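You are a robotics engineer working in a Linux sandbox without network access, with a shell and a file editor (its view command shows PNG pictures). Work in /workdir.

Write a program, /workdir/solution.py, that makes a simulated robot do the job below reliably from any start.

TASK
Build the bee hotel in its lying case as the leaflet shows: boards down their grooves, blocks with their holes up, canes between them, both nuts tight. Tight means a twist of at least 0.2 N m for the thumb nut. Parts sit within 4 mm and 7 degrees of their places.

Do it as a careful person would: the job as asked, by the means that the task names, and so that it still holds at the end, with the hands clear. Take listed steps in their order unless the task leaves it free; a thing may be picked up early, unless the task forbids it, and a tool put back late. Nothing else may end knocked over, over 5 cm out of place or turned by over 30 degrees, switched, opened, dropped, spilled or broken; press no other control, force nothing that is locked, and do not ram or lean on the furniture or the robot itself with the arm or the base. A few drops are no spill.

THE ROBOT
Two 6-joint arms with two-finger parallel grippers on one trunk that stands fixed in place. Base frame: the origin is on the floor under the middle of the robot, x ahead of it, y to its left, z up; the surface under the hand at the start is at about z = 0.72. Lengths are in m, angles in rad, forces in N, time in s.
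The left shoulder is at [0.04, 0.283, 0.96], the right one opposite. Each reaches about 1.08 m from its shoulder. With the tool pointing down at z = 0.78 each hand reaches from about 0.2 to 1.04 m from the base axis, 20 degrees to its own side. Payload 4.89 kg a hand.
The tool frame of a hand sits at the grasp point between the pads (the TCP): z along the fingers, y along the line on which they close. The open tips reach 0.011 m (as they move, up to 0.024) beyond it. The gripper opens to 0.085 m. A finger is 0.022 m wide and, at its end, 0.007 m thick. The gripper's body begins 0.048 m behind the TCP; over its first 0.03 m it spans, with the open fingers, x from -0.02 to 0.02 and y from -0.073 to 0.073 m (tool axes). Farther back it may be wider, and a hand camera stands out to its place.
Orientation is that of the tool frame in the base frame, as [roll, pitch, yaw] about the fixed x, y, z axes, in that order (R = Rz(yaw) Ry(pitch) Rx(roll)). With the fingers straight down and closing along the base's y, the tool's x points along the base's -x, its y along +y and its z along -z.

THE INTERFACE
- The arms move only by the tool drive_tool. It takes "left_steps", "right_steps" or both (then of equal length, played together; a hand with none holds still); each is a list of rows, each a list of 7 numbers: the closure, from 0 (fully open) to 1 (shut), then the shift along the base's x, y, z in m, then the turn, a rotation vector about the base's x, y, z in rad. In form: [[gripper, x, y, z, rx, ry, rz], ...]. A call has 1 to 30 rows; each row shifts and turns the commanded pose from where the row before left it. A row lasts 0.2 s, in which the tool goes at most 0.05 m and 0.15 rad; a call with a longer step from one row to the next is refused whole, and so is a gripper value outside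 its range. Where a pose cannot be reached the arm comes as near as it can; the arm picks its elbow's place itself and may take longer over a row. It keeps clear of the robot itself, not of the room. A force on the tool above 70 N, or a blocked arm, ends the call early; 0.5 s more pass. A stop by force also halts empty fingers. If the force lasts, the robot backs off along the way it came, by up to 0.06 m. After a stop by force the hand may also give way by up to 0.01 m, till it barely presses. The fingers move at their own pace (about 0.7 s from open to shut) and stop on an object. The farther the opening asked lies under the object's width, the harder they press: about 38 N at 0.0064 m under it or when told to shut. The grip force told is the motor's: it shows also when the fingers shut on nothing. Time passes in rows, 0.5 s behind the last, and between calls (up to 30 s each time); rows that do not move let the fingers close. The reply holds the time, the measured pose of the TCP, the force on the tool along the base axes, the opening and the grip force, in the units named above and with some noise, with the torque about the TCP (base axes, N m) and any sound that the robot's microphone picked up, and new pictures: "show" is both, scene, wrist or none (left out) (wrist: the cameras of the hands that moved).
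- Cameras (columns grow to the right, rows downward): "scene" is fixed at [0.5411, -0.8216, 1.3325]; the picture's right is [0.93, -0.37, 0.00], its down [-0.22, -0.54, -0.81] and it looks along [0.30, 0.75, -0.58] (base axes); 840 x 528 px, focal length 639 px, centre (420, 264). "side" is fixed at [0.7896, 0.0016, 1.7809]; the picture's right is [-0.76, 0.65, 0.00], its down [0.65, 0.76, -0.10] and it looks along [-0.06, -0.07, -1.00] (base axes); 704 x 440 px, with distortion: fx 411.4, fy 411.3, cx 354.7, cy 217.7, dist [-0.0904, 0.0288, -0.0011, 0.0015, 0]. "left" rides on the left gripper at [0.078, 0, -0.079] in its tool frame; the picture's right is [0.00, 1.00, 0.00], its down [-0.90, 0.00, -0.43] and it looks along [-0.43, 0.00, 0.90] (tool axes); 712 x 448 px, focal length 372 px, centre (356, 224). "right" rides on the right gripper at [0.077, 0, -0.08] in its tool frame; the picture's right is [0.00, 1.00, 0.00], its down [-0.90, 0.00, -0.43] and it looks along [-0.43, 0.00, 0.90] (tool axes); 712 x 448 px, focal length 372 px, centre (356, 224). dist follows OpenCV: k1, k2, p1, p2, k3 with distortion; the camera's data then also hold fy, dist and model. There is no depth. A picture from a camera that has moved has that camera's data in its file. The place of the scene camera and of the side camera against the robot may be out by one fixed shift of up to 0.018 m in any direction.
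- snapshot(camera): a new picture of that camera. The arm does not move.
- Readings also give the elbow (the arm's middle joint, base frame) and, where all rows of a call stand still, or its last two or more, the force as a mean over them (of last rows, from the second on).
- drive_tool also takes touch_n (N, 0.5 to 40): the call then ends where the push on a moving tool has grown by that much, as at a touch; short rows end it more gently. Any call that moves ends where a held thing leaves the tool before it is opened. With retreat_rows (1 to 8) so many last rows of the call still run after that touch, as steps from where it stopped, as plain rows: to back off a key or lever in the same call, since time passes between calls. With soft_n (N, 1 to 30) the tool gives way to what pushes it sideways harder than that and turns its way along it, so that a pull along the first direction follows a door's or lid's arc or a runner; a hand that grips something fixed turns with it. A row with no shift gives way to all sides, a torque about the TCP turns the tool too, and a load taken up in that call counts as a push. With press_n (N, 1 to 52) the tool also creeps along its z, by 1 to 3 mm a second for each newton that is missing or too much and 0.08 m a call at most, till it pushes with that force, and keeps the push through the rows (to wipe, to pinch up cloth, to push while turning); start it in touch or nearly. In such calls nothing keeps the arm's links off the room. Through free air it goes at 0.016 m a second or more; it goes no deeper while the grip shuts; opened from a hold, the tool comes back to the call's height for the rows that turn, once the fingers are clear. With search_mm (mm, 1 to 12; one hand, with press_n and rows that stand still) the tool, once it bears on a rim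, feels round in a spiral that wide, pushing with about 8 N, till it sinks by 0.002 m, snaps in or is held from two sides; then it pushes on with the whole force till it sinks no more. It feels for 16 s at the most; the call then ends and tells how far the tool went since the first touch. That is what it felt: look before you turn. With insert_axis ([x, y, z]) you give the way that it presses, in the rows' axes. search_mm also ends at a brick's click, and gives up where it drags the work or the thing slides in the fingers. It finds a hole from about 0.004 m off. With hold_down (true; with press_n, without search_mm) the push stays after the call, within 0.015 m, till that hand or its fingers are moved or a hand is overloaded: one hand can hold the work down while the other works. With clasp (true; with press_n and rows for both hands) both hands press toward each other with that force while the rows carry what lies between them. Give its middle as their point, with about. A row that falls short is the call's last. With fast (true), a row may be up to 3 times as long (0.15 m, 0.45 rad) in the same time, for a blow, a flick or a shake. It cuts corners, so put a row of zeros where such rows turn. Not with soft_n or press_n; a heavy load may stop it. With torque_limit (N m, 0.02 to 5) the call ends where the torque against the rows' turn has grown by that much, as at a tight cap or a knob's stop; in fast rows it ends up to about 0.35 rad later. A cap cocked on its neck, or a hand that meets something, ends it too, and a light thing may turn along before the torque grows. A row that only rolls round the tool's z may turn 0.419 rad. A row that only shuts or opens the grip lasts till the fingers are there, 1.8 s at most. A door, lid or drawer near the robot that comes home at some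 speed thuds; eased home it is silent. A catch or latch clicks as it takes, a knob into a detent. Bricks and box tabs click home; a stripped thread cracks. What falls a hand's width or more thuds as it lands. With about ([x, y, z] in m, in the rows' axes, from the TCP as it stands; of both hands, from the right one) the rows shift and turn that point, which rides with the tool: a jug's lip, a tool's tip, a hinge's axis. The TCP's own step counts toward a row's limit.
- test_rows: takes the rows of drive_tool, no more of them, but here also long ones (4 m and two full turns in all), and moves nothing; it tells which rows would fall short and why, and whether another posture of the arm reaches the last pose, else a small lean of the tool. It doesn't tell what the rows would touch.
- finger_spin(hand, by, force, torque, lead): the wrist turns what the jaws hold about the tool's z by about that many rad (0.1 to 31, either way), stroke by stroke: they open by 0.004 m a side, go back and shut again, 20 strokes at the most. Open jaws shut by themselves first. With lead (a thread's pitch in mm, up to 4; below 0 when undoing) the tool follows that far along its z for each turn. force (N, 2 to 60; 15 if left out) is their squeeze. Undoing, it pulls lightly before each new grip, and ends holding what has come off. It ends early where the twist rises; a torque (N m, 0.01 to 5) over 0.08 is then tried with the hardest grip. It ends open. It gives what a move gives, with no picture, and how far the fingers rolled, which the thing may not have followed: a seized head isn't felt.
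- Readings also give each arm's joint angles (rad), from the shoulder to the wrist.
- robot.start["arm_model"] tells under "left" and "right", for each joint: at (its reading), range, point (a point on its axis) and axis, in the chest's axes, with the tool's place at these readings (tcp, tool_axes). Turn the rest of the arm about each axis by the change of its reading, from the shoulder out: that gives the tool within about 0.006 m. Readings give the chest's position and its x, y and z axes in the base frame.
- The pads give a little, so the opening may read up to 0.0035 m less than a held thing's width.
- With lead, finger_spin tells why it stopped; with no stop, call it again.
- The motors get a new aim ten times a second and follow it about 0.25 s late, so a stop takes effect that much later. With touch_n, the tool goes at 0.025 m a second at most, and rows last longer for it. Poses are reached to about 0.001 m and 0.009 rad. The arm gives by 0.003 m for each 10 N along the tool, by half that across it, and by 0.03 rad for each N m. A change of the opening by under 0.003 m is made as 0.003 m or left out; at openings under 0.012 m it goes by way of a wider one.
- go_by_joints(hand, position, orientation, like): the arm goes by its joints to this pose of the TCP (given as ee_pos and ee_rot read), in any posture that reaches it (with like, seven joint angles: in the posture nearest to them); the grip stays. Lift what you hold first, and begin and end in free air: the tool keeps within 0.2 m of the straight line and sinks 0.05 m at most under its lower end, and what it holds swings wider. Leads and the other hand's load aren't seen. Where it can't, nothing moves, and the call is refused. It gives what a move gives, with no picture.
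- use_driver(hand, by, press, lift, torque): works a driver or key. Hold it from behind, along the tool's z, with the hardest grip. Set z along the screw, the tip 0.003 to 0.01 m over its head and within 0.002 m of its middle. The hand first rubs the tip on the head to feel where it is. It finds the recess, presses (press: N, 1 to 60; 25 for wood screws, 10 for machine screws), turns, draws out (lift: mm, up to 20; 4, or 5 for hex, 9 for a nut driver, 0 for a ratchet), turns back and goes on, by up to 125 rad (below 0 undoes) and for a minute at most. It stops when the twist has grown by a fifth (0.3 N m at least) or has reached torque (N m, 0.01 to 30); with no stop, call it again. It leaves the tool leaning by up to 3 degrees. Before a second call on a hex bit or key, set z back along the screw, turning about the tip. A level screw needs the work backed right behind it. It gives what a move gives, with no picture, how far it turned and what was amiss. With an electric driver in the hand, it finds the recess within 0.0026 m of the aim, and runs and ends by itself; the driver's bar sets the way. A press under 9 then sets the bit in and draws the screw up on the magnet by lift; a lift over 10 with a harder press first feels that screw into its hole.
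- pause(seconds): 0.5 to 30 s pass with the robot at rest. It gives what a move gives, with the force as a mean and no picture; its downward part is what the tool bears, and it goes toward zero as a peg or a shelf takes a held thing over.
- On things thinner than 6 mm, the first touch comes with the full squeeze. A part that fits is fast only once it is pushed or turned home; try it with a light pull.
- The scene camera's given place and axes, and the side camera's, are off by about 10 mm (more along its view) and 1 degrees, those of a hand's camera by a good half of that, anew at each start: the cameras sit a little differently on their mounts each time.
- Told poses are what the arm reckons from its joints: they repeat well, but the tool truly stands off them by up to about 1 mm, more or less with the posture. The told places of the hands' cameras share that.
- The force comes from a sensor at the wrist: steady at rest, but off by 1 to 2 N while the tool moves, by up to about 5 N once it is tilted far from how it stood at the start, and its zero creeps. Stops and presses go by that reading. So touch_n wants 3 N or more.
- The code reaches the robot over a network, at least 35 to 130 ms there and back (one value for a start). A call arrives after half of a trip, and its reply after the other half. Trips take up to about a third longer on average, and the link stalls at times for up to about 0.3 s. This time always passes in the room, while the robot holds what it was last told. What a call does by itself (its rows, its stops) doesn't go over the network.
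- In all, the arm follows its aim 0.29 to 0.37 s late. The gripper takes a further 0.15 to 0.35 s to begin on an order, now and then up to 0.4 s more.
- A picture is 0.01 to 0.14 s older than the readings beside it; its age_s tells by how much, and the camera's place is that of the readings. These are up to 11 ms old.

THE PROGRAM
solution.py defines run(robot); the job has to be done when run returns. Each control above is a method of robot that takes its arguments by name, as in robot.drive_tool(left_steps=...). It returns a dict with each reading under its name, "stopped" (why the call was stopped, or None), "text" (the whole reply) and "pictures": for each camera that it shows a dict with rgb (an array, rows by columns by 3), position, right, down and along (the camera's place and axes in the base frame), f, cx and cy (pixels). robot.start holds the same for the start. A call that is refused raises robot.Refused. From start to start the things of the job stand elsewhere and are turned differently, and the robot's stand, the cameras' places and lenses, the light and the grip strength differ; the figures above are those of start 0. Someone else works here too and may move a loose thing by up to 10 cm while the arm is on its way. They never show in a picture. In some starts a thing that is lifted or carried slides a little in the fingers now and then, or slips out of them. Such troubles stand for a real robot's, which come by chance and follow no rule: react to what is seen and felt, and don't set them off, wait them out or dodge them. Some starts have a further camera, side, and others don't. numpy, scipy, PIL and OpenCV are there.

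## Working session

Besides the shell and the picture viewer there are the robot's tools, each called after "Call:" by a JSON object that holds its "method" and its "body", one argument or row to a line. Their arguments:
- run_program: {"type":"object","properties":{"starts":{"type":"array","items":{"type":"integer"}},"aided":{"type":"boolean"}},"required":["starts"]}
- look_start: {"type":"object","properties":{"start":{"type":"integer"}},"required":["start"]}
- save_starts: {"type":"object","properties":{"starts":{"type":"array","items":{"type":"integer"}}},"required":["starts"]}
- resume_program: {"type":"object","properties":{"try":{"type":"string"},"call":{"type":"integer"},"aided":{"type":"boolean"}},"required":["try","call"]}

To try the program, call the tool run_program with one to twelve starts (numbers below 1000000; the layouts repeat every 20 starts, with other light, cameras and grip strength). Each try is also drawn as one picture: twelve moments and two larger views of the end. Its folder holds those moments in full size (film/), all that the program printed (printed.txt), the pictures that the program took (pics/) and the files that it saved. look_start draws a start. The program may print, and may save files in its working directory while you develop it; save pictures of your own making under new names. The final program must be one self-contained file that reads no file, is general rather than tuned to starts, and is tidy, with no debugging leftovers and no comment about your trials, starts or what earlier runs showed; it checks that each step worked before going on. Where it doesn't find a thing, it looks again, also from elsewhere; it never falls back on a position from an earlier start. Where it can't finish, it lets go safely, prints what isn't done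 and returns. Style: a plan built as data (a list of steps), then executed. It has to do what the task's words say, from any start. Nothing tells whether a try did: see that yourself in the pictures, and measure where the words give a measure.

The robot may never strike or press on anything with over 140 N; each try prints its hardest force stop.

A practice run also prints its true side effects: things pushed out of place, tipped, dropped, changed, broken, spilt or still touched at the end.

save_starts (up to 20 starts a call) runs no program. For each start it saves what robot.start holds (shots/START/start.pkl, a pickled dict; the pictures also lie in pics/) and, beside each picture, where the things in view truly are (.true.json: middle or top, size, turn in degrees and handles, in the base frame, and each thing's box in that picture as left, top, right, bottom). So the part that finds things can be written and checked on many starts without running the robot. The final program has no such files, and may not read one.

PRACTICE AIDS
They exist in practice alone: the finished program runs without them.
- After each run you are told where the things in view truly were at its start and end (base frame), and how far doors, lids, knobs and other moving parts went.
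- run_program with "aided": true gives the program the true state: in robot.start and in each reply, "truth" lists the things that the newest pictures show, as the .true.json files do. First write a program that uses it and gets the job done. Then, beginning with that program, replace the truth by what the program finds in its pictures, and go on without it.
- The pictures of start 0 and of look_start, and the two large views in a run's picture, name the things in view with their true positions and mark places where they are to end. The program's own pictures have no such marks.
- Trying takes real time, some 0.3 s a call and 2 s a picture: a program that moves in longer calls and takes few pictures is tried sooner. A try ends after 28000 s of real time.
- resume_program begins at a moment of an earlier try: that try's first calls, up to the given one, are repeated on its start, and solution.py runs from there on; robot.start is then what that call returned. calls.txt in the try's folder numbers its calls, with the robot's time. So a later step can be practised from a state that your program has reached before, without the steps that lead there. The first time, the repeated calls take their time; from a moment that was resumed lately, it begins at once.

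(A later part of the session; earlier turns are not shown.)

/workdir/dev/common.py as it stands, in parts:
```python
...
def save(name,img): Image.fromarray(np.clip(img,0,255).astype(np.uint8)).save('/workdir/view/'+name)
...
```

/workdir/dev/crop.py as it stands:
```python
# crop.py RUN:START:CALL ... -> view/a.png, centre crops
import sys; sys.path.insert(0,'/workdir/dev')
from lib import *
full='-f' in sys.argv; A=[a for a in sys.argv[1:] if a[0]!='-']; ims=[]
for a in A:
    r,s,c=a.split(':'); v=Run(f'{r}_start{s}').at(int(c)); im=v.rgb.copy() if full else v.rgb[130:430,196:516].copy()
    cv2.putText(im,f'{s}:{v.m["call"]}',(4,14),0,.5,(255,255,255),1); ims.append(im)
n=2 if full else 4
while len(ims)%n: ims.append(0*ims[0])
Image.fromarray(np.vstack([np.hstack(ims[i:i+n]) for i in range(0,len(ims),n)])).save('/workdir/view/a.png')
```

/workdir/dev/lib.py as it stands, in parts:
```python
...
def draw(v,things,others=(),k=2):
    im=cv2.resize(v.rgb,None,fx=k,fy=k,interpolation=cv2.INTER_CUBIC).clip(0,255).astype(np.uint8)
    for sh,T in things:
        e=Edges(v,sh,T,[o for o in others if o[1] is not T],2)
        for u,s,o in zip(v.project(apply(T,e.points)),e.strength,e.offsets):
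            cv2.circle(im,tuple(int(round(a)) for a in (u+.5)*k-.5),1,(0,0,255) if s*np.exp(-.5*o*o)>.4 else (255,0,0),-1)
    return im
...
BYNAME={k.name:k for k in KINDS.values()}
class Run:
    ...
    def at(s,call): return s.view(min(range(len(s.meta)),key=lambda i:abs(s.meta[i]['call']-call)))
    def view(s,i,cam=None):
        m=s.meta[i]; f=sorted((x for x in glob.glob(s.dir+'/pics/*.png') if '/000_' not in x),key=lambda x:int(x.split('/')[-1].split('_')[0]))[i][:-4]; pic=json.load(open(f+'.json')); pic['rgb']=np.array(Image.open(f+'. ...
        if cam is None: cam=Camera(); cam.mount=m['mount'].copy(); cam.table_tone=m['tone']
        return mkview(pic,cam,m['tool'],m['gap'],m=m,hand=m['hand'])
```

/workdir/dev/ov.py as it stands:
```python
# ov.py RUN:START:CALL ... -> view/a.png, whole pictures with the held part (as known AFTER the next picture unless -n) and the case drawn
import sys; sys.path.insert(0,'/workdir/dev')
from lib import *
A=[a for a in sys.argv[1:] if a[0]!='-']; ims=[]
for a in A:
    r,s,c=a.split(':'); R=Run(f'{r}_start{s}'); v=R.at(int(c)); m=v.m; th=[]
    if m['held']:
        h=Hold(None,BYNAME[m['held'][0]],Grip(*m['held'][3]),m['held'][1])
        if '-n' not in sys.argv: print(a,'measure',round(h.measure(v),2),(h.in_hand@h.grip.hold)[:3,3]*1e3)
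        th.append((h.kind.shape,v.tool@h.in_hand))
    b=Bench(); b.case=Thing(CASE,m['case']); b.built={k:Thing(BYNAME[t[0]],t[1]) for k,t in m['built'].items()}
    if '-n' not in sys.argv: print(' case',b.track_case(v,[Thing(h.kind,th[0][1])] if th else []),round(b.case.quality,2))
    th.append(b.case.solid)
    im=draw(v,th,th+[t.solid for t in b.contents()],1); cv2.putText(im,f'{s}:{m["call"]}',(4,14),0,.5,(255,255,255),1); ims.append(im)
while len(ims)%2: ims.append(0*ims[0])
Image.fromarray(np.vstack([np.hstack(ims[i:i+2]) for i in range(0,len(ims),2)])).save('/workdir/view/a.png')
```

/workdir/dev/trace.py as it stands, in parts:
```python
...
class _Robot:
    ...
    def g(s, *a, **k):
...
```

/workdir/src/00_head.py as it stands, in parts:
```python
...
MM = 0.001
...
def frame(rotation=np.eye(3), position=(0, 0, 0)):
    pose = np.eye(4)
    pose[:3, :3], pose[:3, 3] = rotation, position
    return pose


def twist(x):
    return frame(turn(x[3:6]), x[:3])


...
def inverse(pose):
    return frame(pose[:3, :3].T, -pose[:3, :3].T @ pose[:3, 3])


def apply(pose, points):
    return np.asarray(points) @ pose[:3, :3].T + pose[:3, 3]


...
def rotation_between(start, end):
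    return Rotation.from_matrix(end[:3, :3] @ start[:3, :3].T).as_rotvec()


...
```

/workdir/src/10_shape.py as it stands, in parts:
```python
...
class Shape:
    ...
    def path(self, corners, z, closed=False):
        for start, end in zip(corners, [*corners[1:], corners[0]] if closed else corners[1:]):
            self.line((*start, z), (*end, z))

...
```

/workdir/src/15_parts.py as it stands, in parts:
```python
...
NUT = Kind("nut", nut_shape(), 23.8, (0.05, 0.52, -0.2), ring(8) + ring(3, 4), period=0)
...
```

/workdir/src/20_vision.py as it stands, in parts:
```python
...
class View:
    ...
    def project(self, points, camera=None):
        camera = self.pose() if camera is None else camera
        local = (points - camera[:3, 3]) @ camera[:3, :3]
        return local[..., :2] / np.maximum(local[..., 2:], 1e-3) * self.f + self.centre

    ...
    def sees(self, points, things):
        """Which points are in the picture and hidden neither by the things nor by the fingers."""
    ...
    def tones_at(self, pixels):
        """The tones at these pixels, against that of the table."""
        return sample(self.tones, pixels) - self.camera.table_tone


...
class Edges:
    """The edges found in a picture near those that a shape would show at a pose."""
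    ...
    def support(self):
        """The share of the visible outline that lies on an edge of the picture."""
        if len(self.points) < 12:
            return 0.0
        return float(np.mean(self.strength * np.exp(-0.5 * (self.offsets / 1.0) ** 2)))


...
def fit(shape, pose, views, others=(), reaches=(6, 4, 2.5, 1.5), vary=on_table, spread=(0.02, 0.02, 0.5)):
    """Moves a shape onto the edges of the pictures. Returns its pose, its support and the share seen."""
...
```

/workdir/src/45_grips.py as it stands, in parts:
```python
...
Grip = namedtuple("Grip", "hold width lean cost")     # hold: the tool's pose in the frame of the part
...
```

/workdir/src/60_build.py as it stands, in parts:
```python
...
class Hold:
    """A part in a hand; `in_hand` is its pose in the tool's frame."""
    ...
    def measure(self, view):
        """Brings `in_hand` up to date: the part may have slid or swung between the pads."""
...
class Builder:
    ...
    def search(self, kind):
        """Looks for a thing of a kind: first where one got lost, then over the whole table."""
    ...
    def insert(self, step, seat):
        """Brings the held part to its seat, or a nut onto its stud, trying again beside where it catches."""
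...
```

```bash
cd /workdir && cat > dev/ov2.py <<'E'
# ov2.py RUN:START:CALL ... -> the held part before (left) and after (right) measuring, enlarged
import sys; sys.path.insert(0,'/workdir/dev')
from lib import *
ims=[]
for a in sys.argv[1:]:
    r,s,c=a.split(':'); v=Run(f'{r}_start{s}').at(int(c)); m=v.m; h=Hold(None,BYNAME[m['held'][0]],Grip(*m['held'][3]),m['held'][1])
    for k in 0,1:
        if k: print(a,h.measure(v),(h.in_hand@h.grip.hold)[:3,3]*1e3,rotation_between(np.eye(4),h.in_hand@h.grip.hold)*1e3)
        ims.append(draw(v,[(h.kind.shape,v.tool@h.in_hand)],[],2)[60:896,580:820])
Image.fromarray(np.hstack(ims)).save('/workdir/view/a.png')
E
python dev/ov2.py 015:201:98 015:204:53 015:204:163; dev/lg 015 201 84 98 170 | grep -E "feel_out|TOUCH|track"
```

```text
015:201:98 0.8222218806509266 [ 1.927 -0.066 -1.183] [  -0.   -104.38    0.  ]
015:204:53 0.6127556959879972 [ 0.906 -0.718 -1.009] [  0.    -56.952  -0.   ]
015:204:163 0.7262521697043145 [ 2.578  0.105 -8.582] [  0.    -20.851  -0.   ]
[87 187.0] feel_out hand q0.86 (1.3 -0.0 -0.0)(-0 -13 0) case q0.94 (758.9 -106.0 720.1)(0 0 -1624) part (-29.7 38.5 86.6)(-1 2 1576)
[90 190.6] feel_out hand q0.86 (1.3 -0.0 -0.1)(0 -13 0) case q0.93 (758.9 -106.1 720.1)(-0 0 -1624) part (-29.9 39.8 65.2)(-4 -5 1567)
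[93 197.6] l n5 to5 (806.9 -78.3 784.4) e (-0.3 0.2 7.7) (0 -6 -3) F (1.7 -0.3 3.1) Mz 0.00 g7.9/40 part (-30.3 39.4 12.6)(5 -4 1568) @4 TOUCH
[94 199.7] l n6 to12 (808.2 -78.1 783.2) e (1.0 0.4 6.5) (-1 1 -1) F (0.1 -0.2 2.0) Mz 0.00 g7.9/40 part (-30.4 40.4 11.5)(-2 -0 1570) @6 TOUCH
[98 205.4] feel_out hand q0.82 (1.9 -0.1 -1.2)(-0 -104 0) case q0.91 (758.6 -105.9 720.2)(-0 0 -1624) part (-29.2 43.0 65.8)(68 -72 1568)
```

View /workdir/view/a.png

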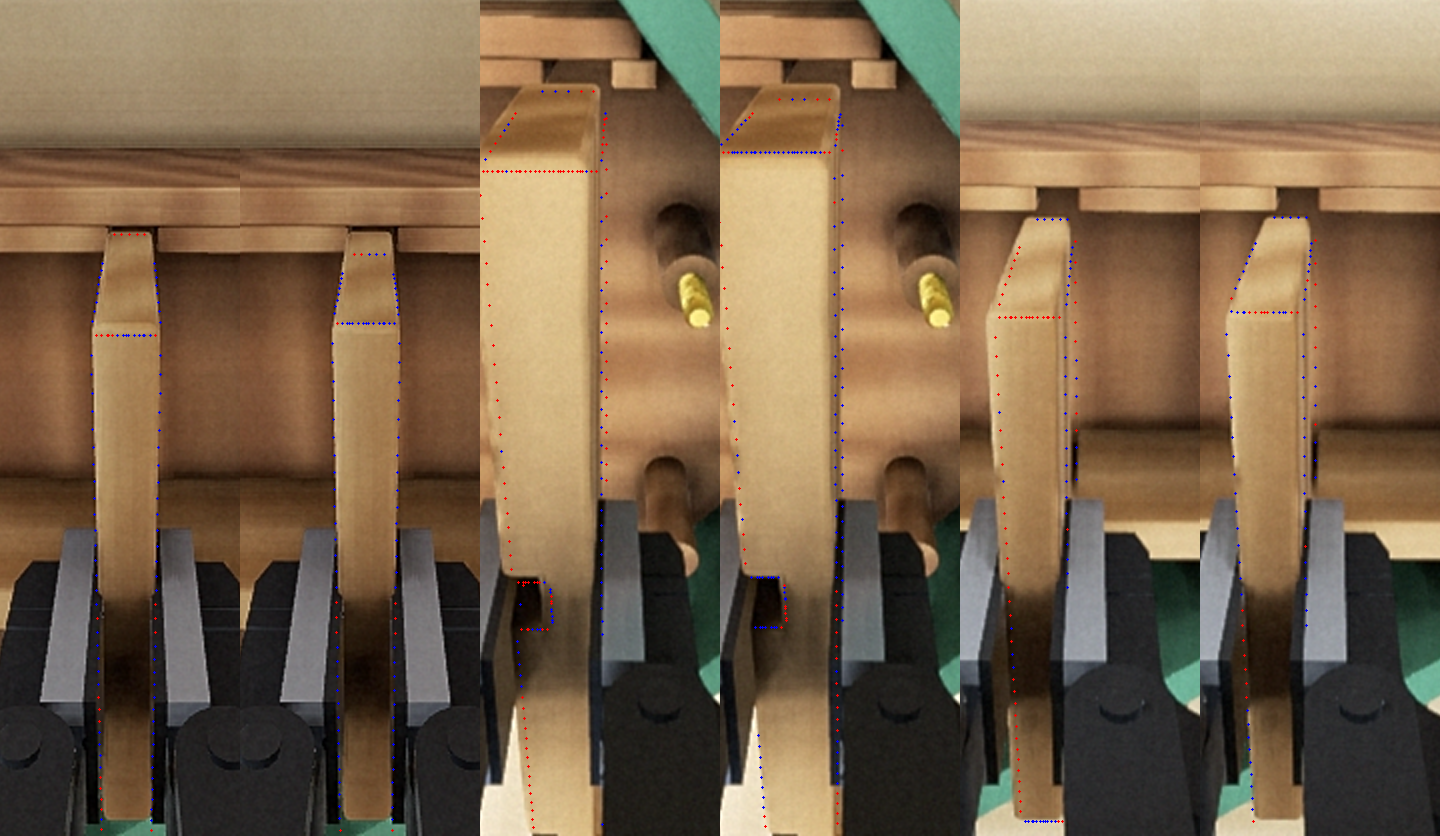

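```bash
cd /workdir && cat > dev/t9.py <<'E'
import sys; sys.path.insert(0,'/workdir/dev')
from lib import *
def land(a):
    r,s,c=a.split(':'); v=Run(f'{r}_start{s}').at(int(c)); m=v.m; K=BYNAME[m['held'][0]]; g=Grip(*m['held'][3]); H=inverse(g.hold)
    pads=frame(position=(0,0,.018)); res=[]
    for z in np.arange(-2,9,1.):
      for p in np.arange(-.12,.121,.03):
        for x in (-1,1):
          for y in (-.6,.6):
            T=v.tool@pads@twist([x*MM,y*MM,z*MM,0,p,0])@inverse(pads)@H
            pp=v.tool@pads
            T,sp,_=fit(K.shape,T,[v],(),(3,2),lambda P,q:pp@twist(q)@inverse(pp)@P,[.003,.001,.003,1e-5,.03,1e-5])
            d=inverse(pads)@inverse(v.tool)@T@g.hold@pads; res.append((sp,*(d[:3,3]*1e3),rotation_between(np.eye(4),d)[1]*1e3))
    res.sort(reverse=True); keep=[]
    for q in res:
        if all(abs(q[3]-k[3])>1 or abs(q[4]-k[4])>20 or abs(q[2]-k[2])>.4 for k in keep): keep.append(q)
    print(a); print(np.array(keep[:7]).round(2))
for a in sys.argv[1:]: land(a)
E
python dev/t9.py 015:201:98 015:204:53 015:204:163; dev/lg 015 204 43 53 150; python - <<'E'
import sys; sys.path.insert(0,'/workdir/dev')
from lib import *
for s in range(200,212):
    R=Run(f'015_start{s}'); o=[]
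    for h in ('left','right'):
        ms=[m['cams'][h][0][0]*1e3 for m in R.meta if m['call']>42]; o.append(f'{h} {ms[-1]-ms[0]:+.2f} looks {sum(1 for m in R.meta if "centre_c" in m["by"] and m["hand"]==h)}')
    print(s,o)
E
```

```text
015:201:98
[[   0.84   -0.1    -0.07   -0.71 -102.33]
 [   0.84    0.9     0.01    3.57  -19.96]
 [   0.83    0.5    -0.01    1.73  -52.74]
 [   0.83    0.52    0.02    3.24    2.53]
 [   0.82    0.46   -0.06   -0.28  -78.55]
 [   0.81    0.8    -0.04    0.59  -56.7 ]
 [   0.81   -0.38   -0.08   -1.9  -126.79]]
015:204:53
[[   0.64    1.07   -0.67   -1.2   -17.11]
 [   0.64    1.03   -0.62   -2.83  -10.58]
 [   0.62    0.57   -0.69   -1.92   10.54]
 [   0.59    0.99   -0.69    0.06  -14.09]
 [   0.57   -0.89   -0.66   -0.42  -64.81]
 [   0.56   -1.27   -0.64   -1.21 -101.16]
 [   0.53   -1.02   -0.68    0.65  -82.07]]
015:204:163
[[  0.76  -0.42  -0.91  -0.59  18.65]
 [  0.75   0.17  -0.69  -2.83  11.4 ]
 [  0.73   0.61  -0.7   -1.75  35.58]
 [  0.73  -0.07  -0.91  -0.31  -1.55]
 [  0.73   0.24  -0.69  -3.67 -28.3 ]
 [  0.66   0.33  -0.88  -0.01 -22.25]
 [  0.63   0.31  -0.44  -0.11 -17.54]]
[43 116.1] l n13 (919.8 103.3 850.9) e (0.8 3.2 -0.2) (2 -1 -1) F (-0.5 0.0 0.2) Mz 0.00 g41.6/0 
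[44 116.1] track shelf True q0.77 (924.9 78.9 725.0)(0 0 -1290)
[45 118.0] l n5 (918.8 100.8 803.9) e (0.1 0.7 -0.2) (2 -1 2) F (-0.2 0.0 0.4) Mz 0.01 g28.3/0 
[46 120.3] l n8 to5 (918.9 100.9 776.2) e (0.2 0.8 0.1) (2 -1 2) F (-0.3 -0.4 0.3) Mz 0.01 g28.3/0 
[47 120.3] track shelf True q0.80 (924.7 79.1 725.0)(0 0 -1292)
[48 121.8] l n1 (919.0 100.9 776.3) e (-0.1 1.3 0.2) (2 -1 2) F (0.0 -0.3 0.5) Mz 0.00 g12.0/21 
[50 123.7] l n4 (918.2 100.4 805.6) e (-0.9 0.8 -0.5) (3 1 1) F (-0.3 0.0 -0.7) Mz 0.00 g12.0/21 part (-250.2 309.9 34.3)(-1 2 214) 
[51 124.7] l n2 (918.7 100.3 851.5) e (-0.4 0.7 0.2) (4 -1 1) F (0.1 0.0 -0.4) Mz -0.01 g12.0/20 part (-250.1 310.5 80.2)(1 2 214) 
[51 124.7] fetch ==== shelf: left lean 5
[52 127.8] l n12 (715.3 -162.4 857.5) e (-0.3 1.2 0.2) (1 -1 4) F (0.2 0.0 -0.3) Mz -0.01 g12.0/21 part (-1.2 85.0 86.2)(1 1 4) 
[53 127.8] feel_out hand q0.63 (0.9 0.0 -6.3)(0 3 -0) case q0.89 (632.0 -191.9 720.2)(0 -0 -1503) part (-1.7 85.1 92.5)(-1 4 3)
200 ['left -0.57 looks 1', 'right +0.82 looks 1']
201 ['left +0.64 looks 1', 'right -0.42 looks 1']
202 ['left -0.91 looks 1', 'right +0.25 looks 1']
203 ['left +1.27 looks 1', 'right -0.47 looks 1']
204 ['left -0.28 looks 1', 'right +0.00 looks 0']
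205 ['left -0.80 looks 1', 'right -0.05 looks 1']
206 ['left -0.94 looks 1', 'right +1.04 looks 1']
207 ['left +0.17 looks 1', 'right +0.57 looks 1']
208 ['left +1.03 looks 1', 'right -0.44 looks 1']
209 ['left -0.57 looks 1', 'right +0.03 looks 1']
210 ['left +0.79 looks 1', 'right -0.50 looks 1']
211 ['left +0.64 looks 1', 'right -0.81 looks 1']
```

```bash
cd /workdir && python - <<'E'
import re,glob,numpy as np,collections
D=collections.defaultdict(list)
for f in sorted(glob.glob('runs/015_start*/log.txt')):
    for l in open(f):
        m=re.search(r'height_of (.*?) (\S+) \[(.*?)\] \((\S+) (\S+) (\S+)\)',l)
        if m and 'nut' not in m.group(1):
            q=[float(x) for x in re.findall(r'\d\.\d+',m.group(3))]; k=m.group(1).split(); k=k[-2] if 'block' in k else k[-1]
            D[k].append((float(m.group(6)),q[0],max(q[2:]),float(m.group(4)),float(m.group(5)),f[14:17],l[1:5]))
for k,v in D.items():
    A=np.array([x[:5] for x in v]); print(k,len(A),'h',np.percentile(A[:,0],[0,10,50,90,100]).round(1),'q0',np.percentile(A[:,1],[0,10,50]).round(2),'qhigh',np.percentile(A[:,2],[50,90,100]).round(2),'xy max',abs(A[:,3:]).max(0),[x[5:]+x[:1] for x in v if abs(x[0])>2])
E
```

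```text
shelf 12 h [-0.5 -0.1  0.1  4.   6.6] q0 [0.74 0.76 0.91] qhigh [0.76 0.79 0.8 ] xy max [0.7 0.4] [('205', '  67', 4.4), ('208', '  64', 6.6)]
divider 22 h [-0.8 -0.3  1.8  2.   2.1] q0 [0.4  0.58 0.92] qhigh [0.75 0.93 0.97] xy max [0.5 0.4] [('208', '  88', 2.1), ('210', '  87', 2.1)]
timber 22 h [-0.2  0.1  0.6  1.3  2.7] q0 [0.44 0.72 0.82] qhigh [0.22 0.32 0.56] xy max [0.6 0.8] [('205', ' 138', 2.7)]
clay 22 h [-0.3 -0.1  0.2  0.8  1.6] q0 [0.51 0.6  0.84] qhigh [0.36 0.43 0.51] xy max [0.6 0.9] []
cane 64 h [-0.7 -0.2  0.9  2.8  6.5] q0 [0.11 0.25 0.59] qhigh [0.17 0.32 0.72] xy max [0.3 0.8] [('200', ' 324', 2.1), ('203', ' 248', 5.9), ('203', ' 359', 2.9), ('205', ' 331', 3.5), ('206', ' 228', 6.5), ('206', ' 345', 2.4), ('207', ' 253', 4.9), ('208', ' 373', 3.2), ('209', ' 334', 4.2)]
gable 10 h [-0.3  0.1  0.8  1.6  1.7] q0 [0.78 0.8  0.84] qhigh [0.64 0.67 0.69] xy max [0.7 0.6] []
```

```bash
cd /workdir && python dev/crop.py -f 015:211:301 015:211:303 015:211:306 015:200:601; ls runs/015_start200/film | head -20; dev/lg 015 200 600 603 220
```

```text
00_0s.png
01_37s.png
02_114s.png
03_145s.png
04_182s.png
05_254s.png
06_317s.png
07_445s.png
08_554s.png
09_696s.png
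10_1026s.png
11_1088s.png
[600 1084.0] r n8 to5 (588.6 -30.2 759.8) e (0.5 0.6 0.4) (-4 -0 5) F (-0.1 -0.4 1.1) Mz -0.01 g42.3/0 
[601 1084.0] track nut True q0.88 (588.6 -30.6 720.0)(0 0 524)
[602 1086.1] r n1 (588.7 -30.2 758.8) e (0.5 0.5 -1.3) (-2 1 5) F (-0.2 0.0 1.1) Mz -0.01 g25.2/22 
[603 1087.5] r n4 (588.4 -30.4 789.9) e (0.2 0.3 -0.2) (-3 -2 5) F (-0.4 -0.1 1.4) Mz -0.04 g16.5/0 part (-40.8 -136.9 31.1)(0 -5 2220) @4 the held thing left the tool
[603 1087.5] TROUBLE fetch the nut slipped from the fingers
```

View /workdir/view/a.png

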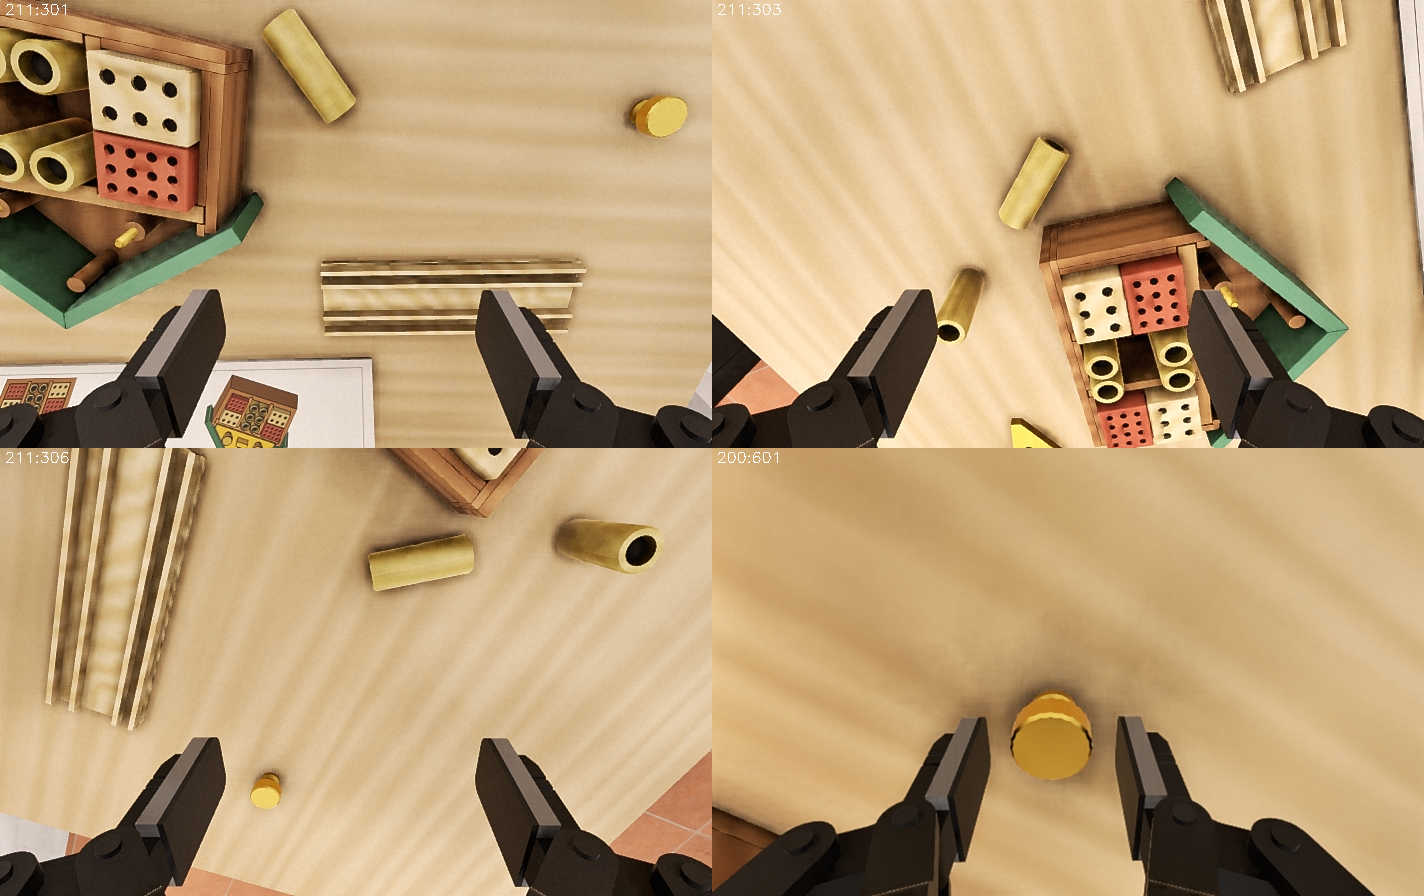

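```bash
cd /workdir && for f in runs/01[01]_start*/log.txt; do grep -H -B3 -E "left the tool|g[0-9.]+/0 part" $f | sed -E 's/  +/ /g; s/runs.//' | cut -c1-200 | head -5; done; for c in 297 298 299; do grep "^$c " runs/015_start211/calls.txt; done
```

```text
010_start10/log.txt-[ 99 189.8] l n13 {'touch_n': 10} (713.3 -47.3 783.5) err (-0.1 0.9 0.6) (-1 -5 -4) F (-0.1 -0.2 -0.8) M (0.03 -0.03 0.01) g12.0/29 part (0.6 84.9 11.8)(4 -5 -1) 
010_start10/log.txt-[ 100 191.6] l n4 {'touch_n': 4} (713.2 -47.5 779.6) err (-0.2 0.7 2.7) (1 -6 -6) F (-0.4 0.0 0.5) M (0.00 -0.06 0.00) g12.0/29 part (0.7 84.8 7.9)(5 -4 -3) stopped in row 4 (left 
010_start10/log.txt-[ 100 191.6] RESULT down True 0.0 (0.7 -0.2 -0.1)(5 -4 -3)
010_start10/log.txt:[ 101 193.3] l n1 (713.2 -47.5 779.6) err (-0.2 0.7 0.0) (1 -6 -6) F (-0.3 -0.5 -0.2) M (0.08 -0.04 0.01) g18.0/0 part (0.7 84.8 7.9)(5 -4 -3) 
--
010_start3/log.txt-[ 99 193.6] l n13 {'touch_n': 10} (684.3 -83.3 783.2) err (-1.6 0.0 -0.1) (2 4 -5) F (0.0 0.0 -1.2) M (-0.02 -0.02 0.02) g12.0/36 part (-0.5 84.6 11.8)(-2 2 -2) 
010_start3/log.txt-[ 100 195.3] l n4 {'touch_n': 4} (684.7 -83.5 779.0) err (-1.2 -0.2 1.7) (-0 4 -5) F (-0.5 0.7 0.7) M (-0.17 -0.09 0.01) g12.0/36 part (-0.1 85.0 7.7)(-2 0 -2) stopped in row 4 (lef
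010_start3/log.txt-[ 100 195.3] RESULT down True 0.0 (-0.1 -0.0 -0.3)(-2 0 -2)
010_start3/log.txt:[ 101 196.8] l n1 (684.7 -83.5 779.1) err (-1.2 -0.2 0.1) (-0 4 4) F (-0.5 0.7 0.2) M (-0.10 -0.07 0.01) g18.1/0 part (-0.1 85.2 7.8)(-2 0 7) 
--
011_start33/log.txt-[ 229 396.1] look right
011_start33/log.txt-[ 229 396.1] feel_out hand (-0.2 0.0 -0.3)(0 2 -0) case q0.84 (760.9 -126.3 720.0)(-0 -0 -1339) part (266.2 -31.3 -0.0)(-0 1 -287) cpu 0.0
011_start33/log.txt-[ 230 397.8] r n4 (791.5 -392.0 822.4) e (-0.3 0.0 0.0) (-0 -0 -0) F (-0.3 -0.6 -0.4) Mz -0.03 g49.6/23 part (265.6 -31.2 30.0)(0 1 -288) 
011_start33/log.txt:[ 231 399.1] r n2 (791.5 -392.1 875.8) e (0.0 -0.1 -0.1) (-0 -0 -0) F (-0.2 0.0 0.0) Mz -0.02 g39.6/0 part (265.7 -31.2 83.4)(0 1 -288) stopped in row 2 (right hand): the held thin
011_start33/log.txt:[ 231 399.1] TROUBLE fetch the right hand did not get there (stopped in row 2 (right hand): the held thing left the tool; the commanded pose is now the measured one)
011_start6/log.txt-[ 612 964.3] l n1 (761.9 316.4 759.6) e (0.0 0.0 0.1) (-2 1 1) F (0.8 0.7 -0.3) Mz 0.01 g25.2/41 
011_start6/log.txt-[ 613 964.3] look left
011_start6/log.txt-[ 613 964.3] feel_out hand (0.4 0.0 0.2)(0 -3 0) case q0.94 (706.5 -29.9 719.9)(0 -0 -1677) part (-350.0 17.6 0.0)(-5 -3 1750) cpu 0.0
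011_start6/log.txt:[ 614 966.1] l n4 (762.0 316.4 789.3) e (0.1 0.0 -0.3) (-1 1 1) F (0.7 1.0 -1.1) Mz 0.01 g14.1/0 part (-350.0 18.0 29.8)(-3 -3 1749) stopped in row 4 (left hand): the held thing lef
011_start6/log.txt:[ 614 966.1] TROUBLE fetch the left hand did not get there (stopped in row 4 (left hand): the held thing left the tool; the commanded pose is now the measured one)
297 513.9 s drive_tool
298 515.4 s drive_tool
299 516.6 s drive_tool
```

```bash
cd /workdir
python - <<'E'
import sys; sys.path.insert(0,'/workdir/dev')
from lib import *
D={k:[] for k in ('held','table')}
for s in range(200,211):
    R=Run(f'015_start{s}')
    for i,m in enumerate(R.meta):
        P=[]
        if m['held'] and m['held'][0]=='nut' and i%3==0: P=[('held',m['tool']@m['held'][1])]
        elif m['call']>42 and len(m['built'])<14 and i%2==0: P=[('table',T) for n,T in m['loose'] if n=='nut' and np.linalg.norm(T[:2,3]-m['tool'][:2,3])<.25]
        if P:
            v=R.view(i)
            for k,T in P:
                W=apply(T,NUT.face)
                if v.sees(W,[]).all() and Edges(v,NUT.shape,T,(),2).support()>.45: D[k].append(v.tones_at(v.project(W)).mean(0))
for k,v in D.items():
    v=np.array(v); print(k,len(v)); print(np.percentile(v,[0,5,25,50,75,95,100],axis=0).T.round(2)); print(np.corrcoef(v.T).round(2))
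E
```

```text
held 77
[[ 0.08  0.13  0.14  0.18  0.23  0.25  0.26]
 [ 0.56  0.63  0.65  0.72  0.85  0.88  0.91]
 [-0.85 -0.82 -0.71 -0.64 -0.51 -0.44 -0.38]]
[[ 1.    0.95 -0.83]
 [ 0.95  1.   -0.84]
 [-0.83 -0.84  1.  ]]
table 36
[[-0.14 -0.06 -0.01  0.02  0.06  0.13  0.2 ]
 [ 0.21  0.25  0.4   0.46  0.52  0.61  0.73]
 [-0.66 -0.44 -0.29 -0.13  0.    0.17  0.21]]
[[ 1.    0.88 -0.93]
 [ 0.88  1.   -0.94]
 [-0.93 -0.94  1.  ]]
```

```bash
cd /workdir && wc -l src/*.py
```

```text
   67 src/00_head.py
  102 src/10_shape.py
  170 src/15_parts.py
  149 src/20_vision.py
   86 src/25_match.py
  127 src/40_arm.py
   63 src/45_grips.py
  183 src/50_bench.py
  130 src/55_choice.py
  344 src/60_build.py
   62 src/90_plan.py
 1483 total
```

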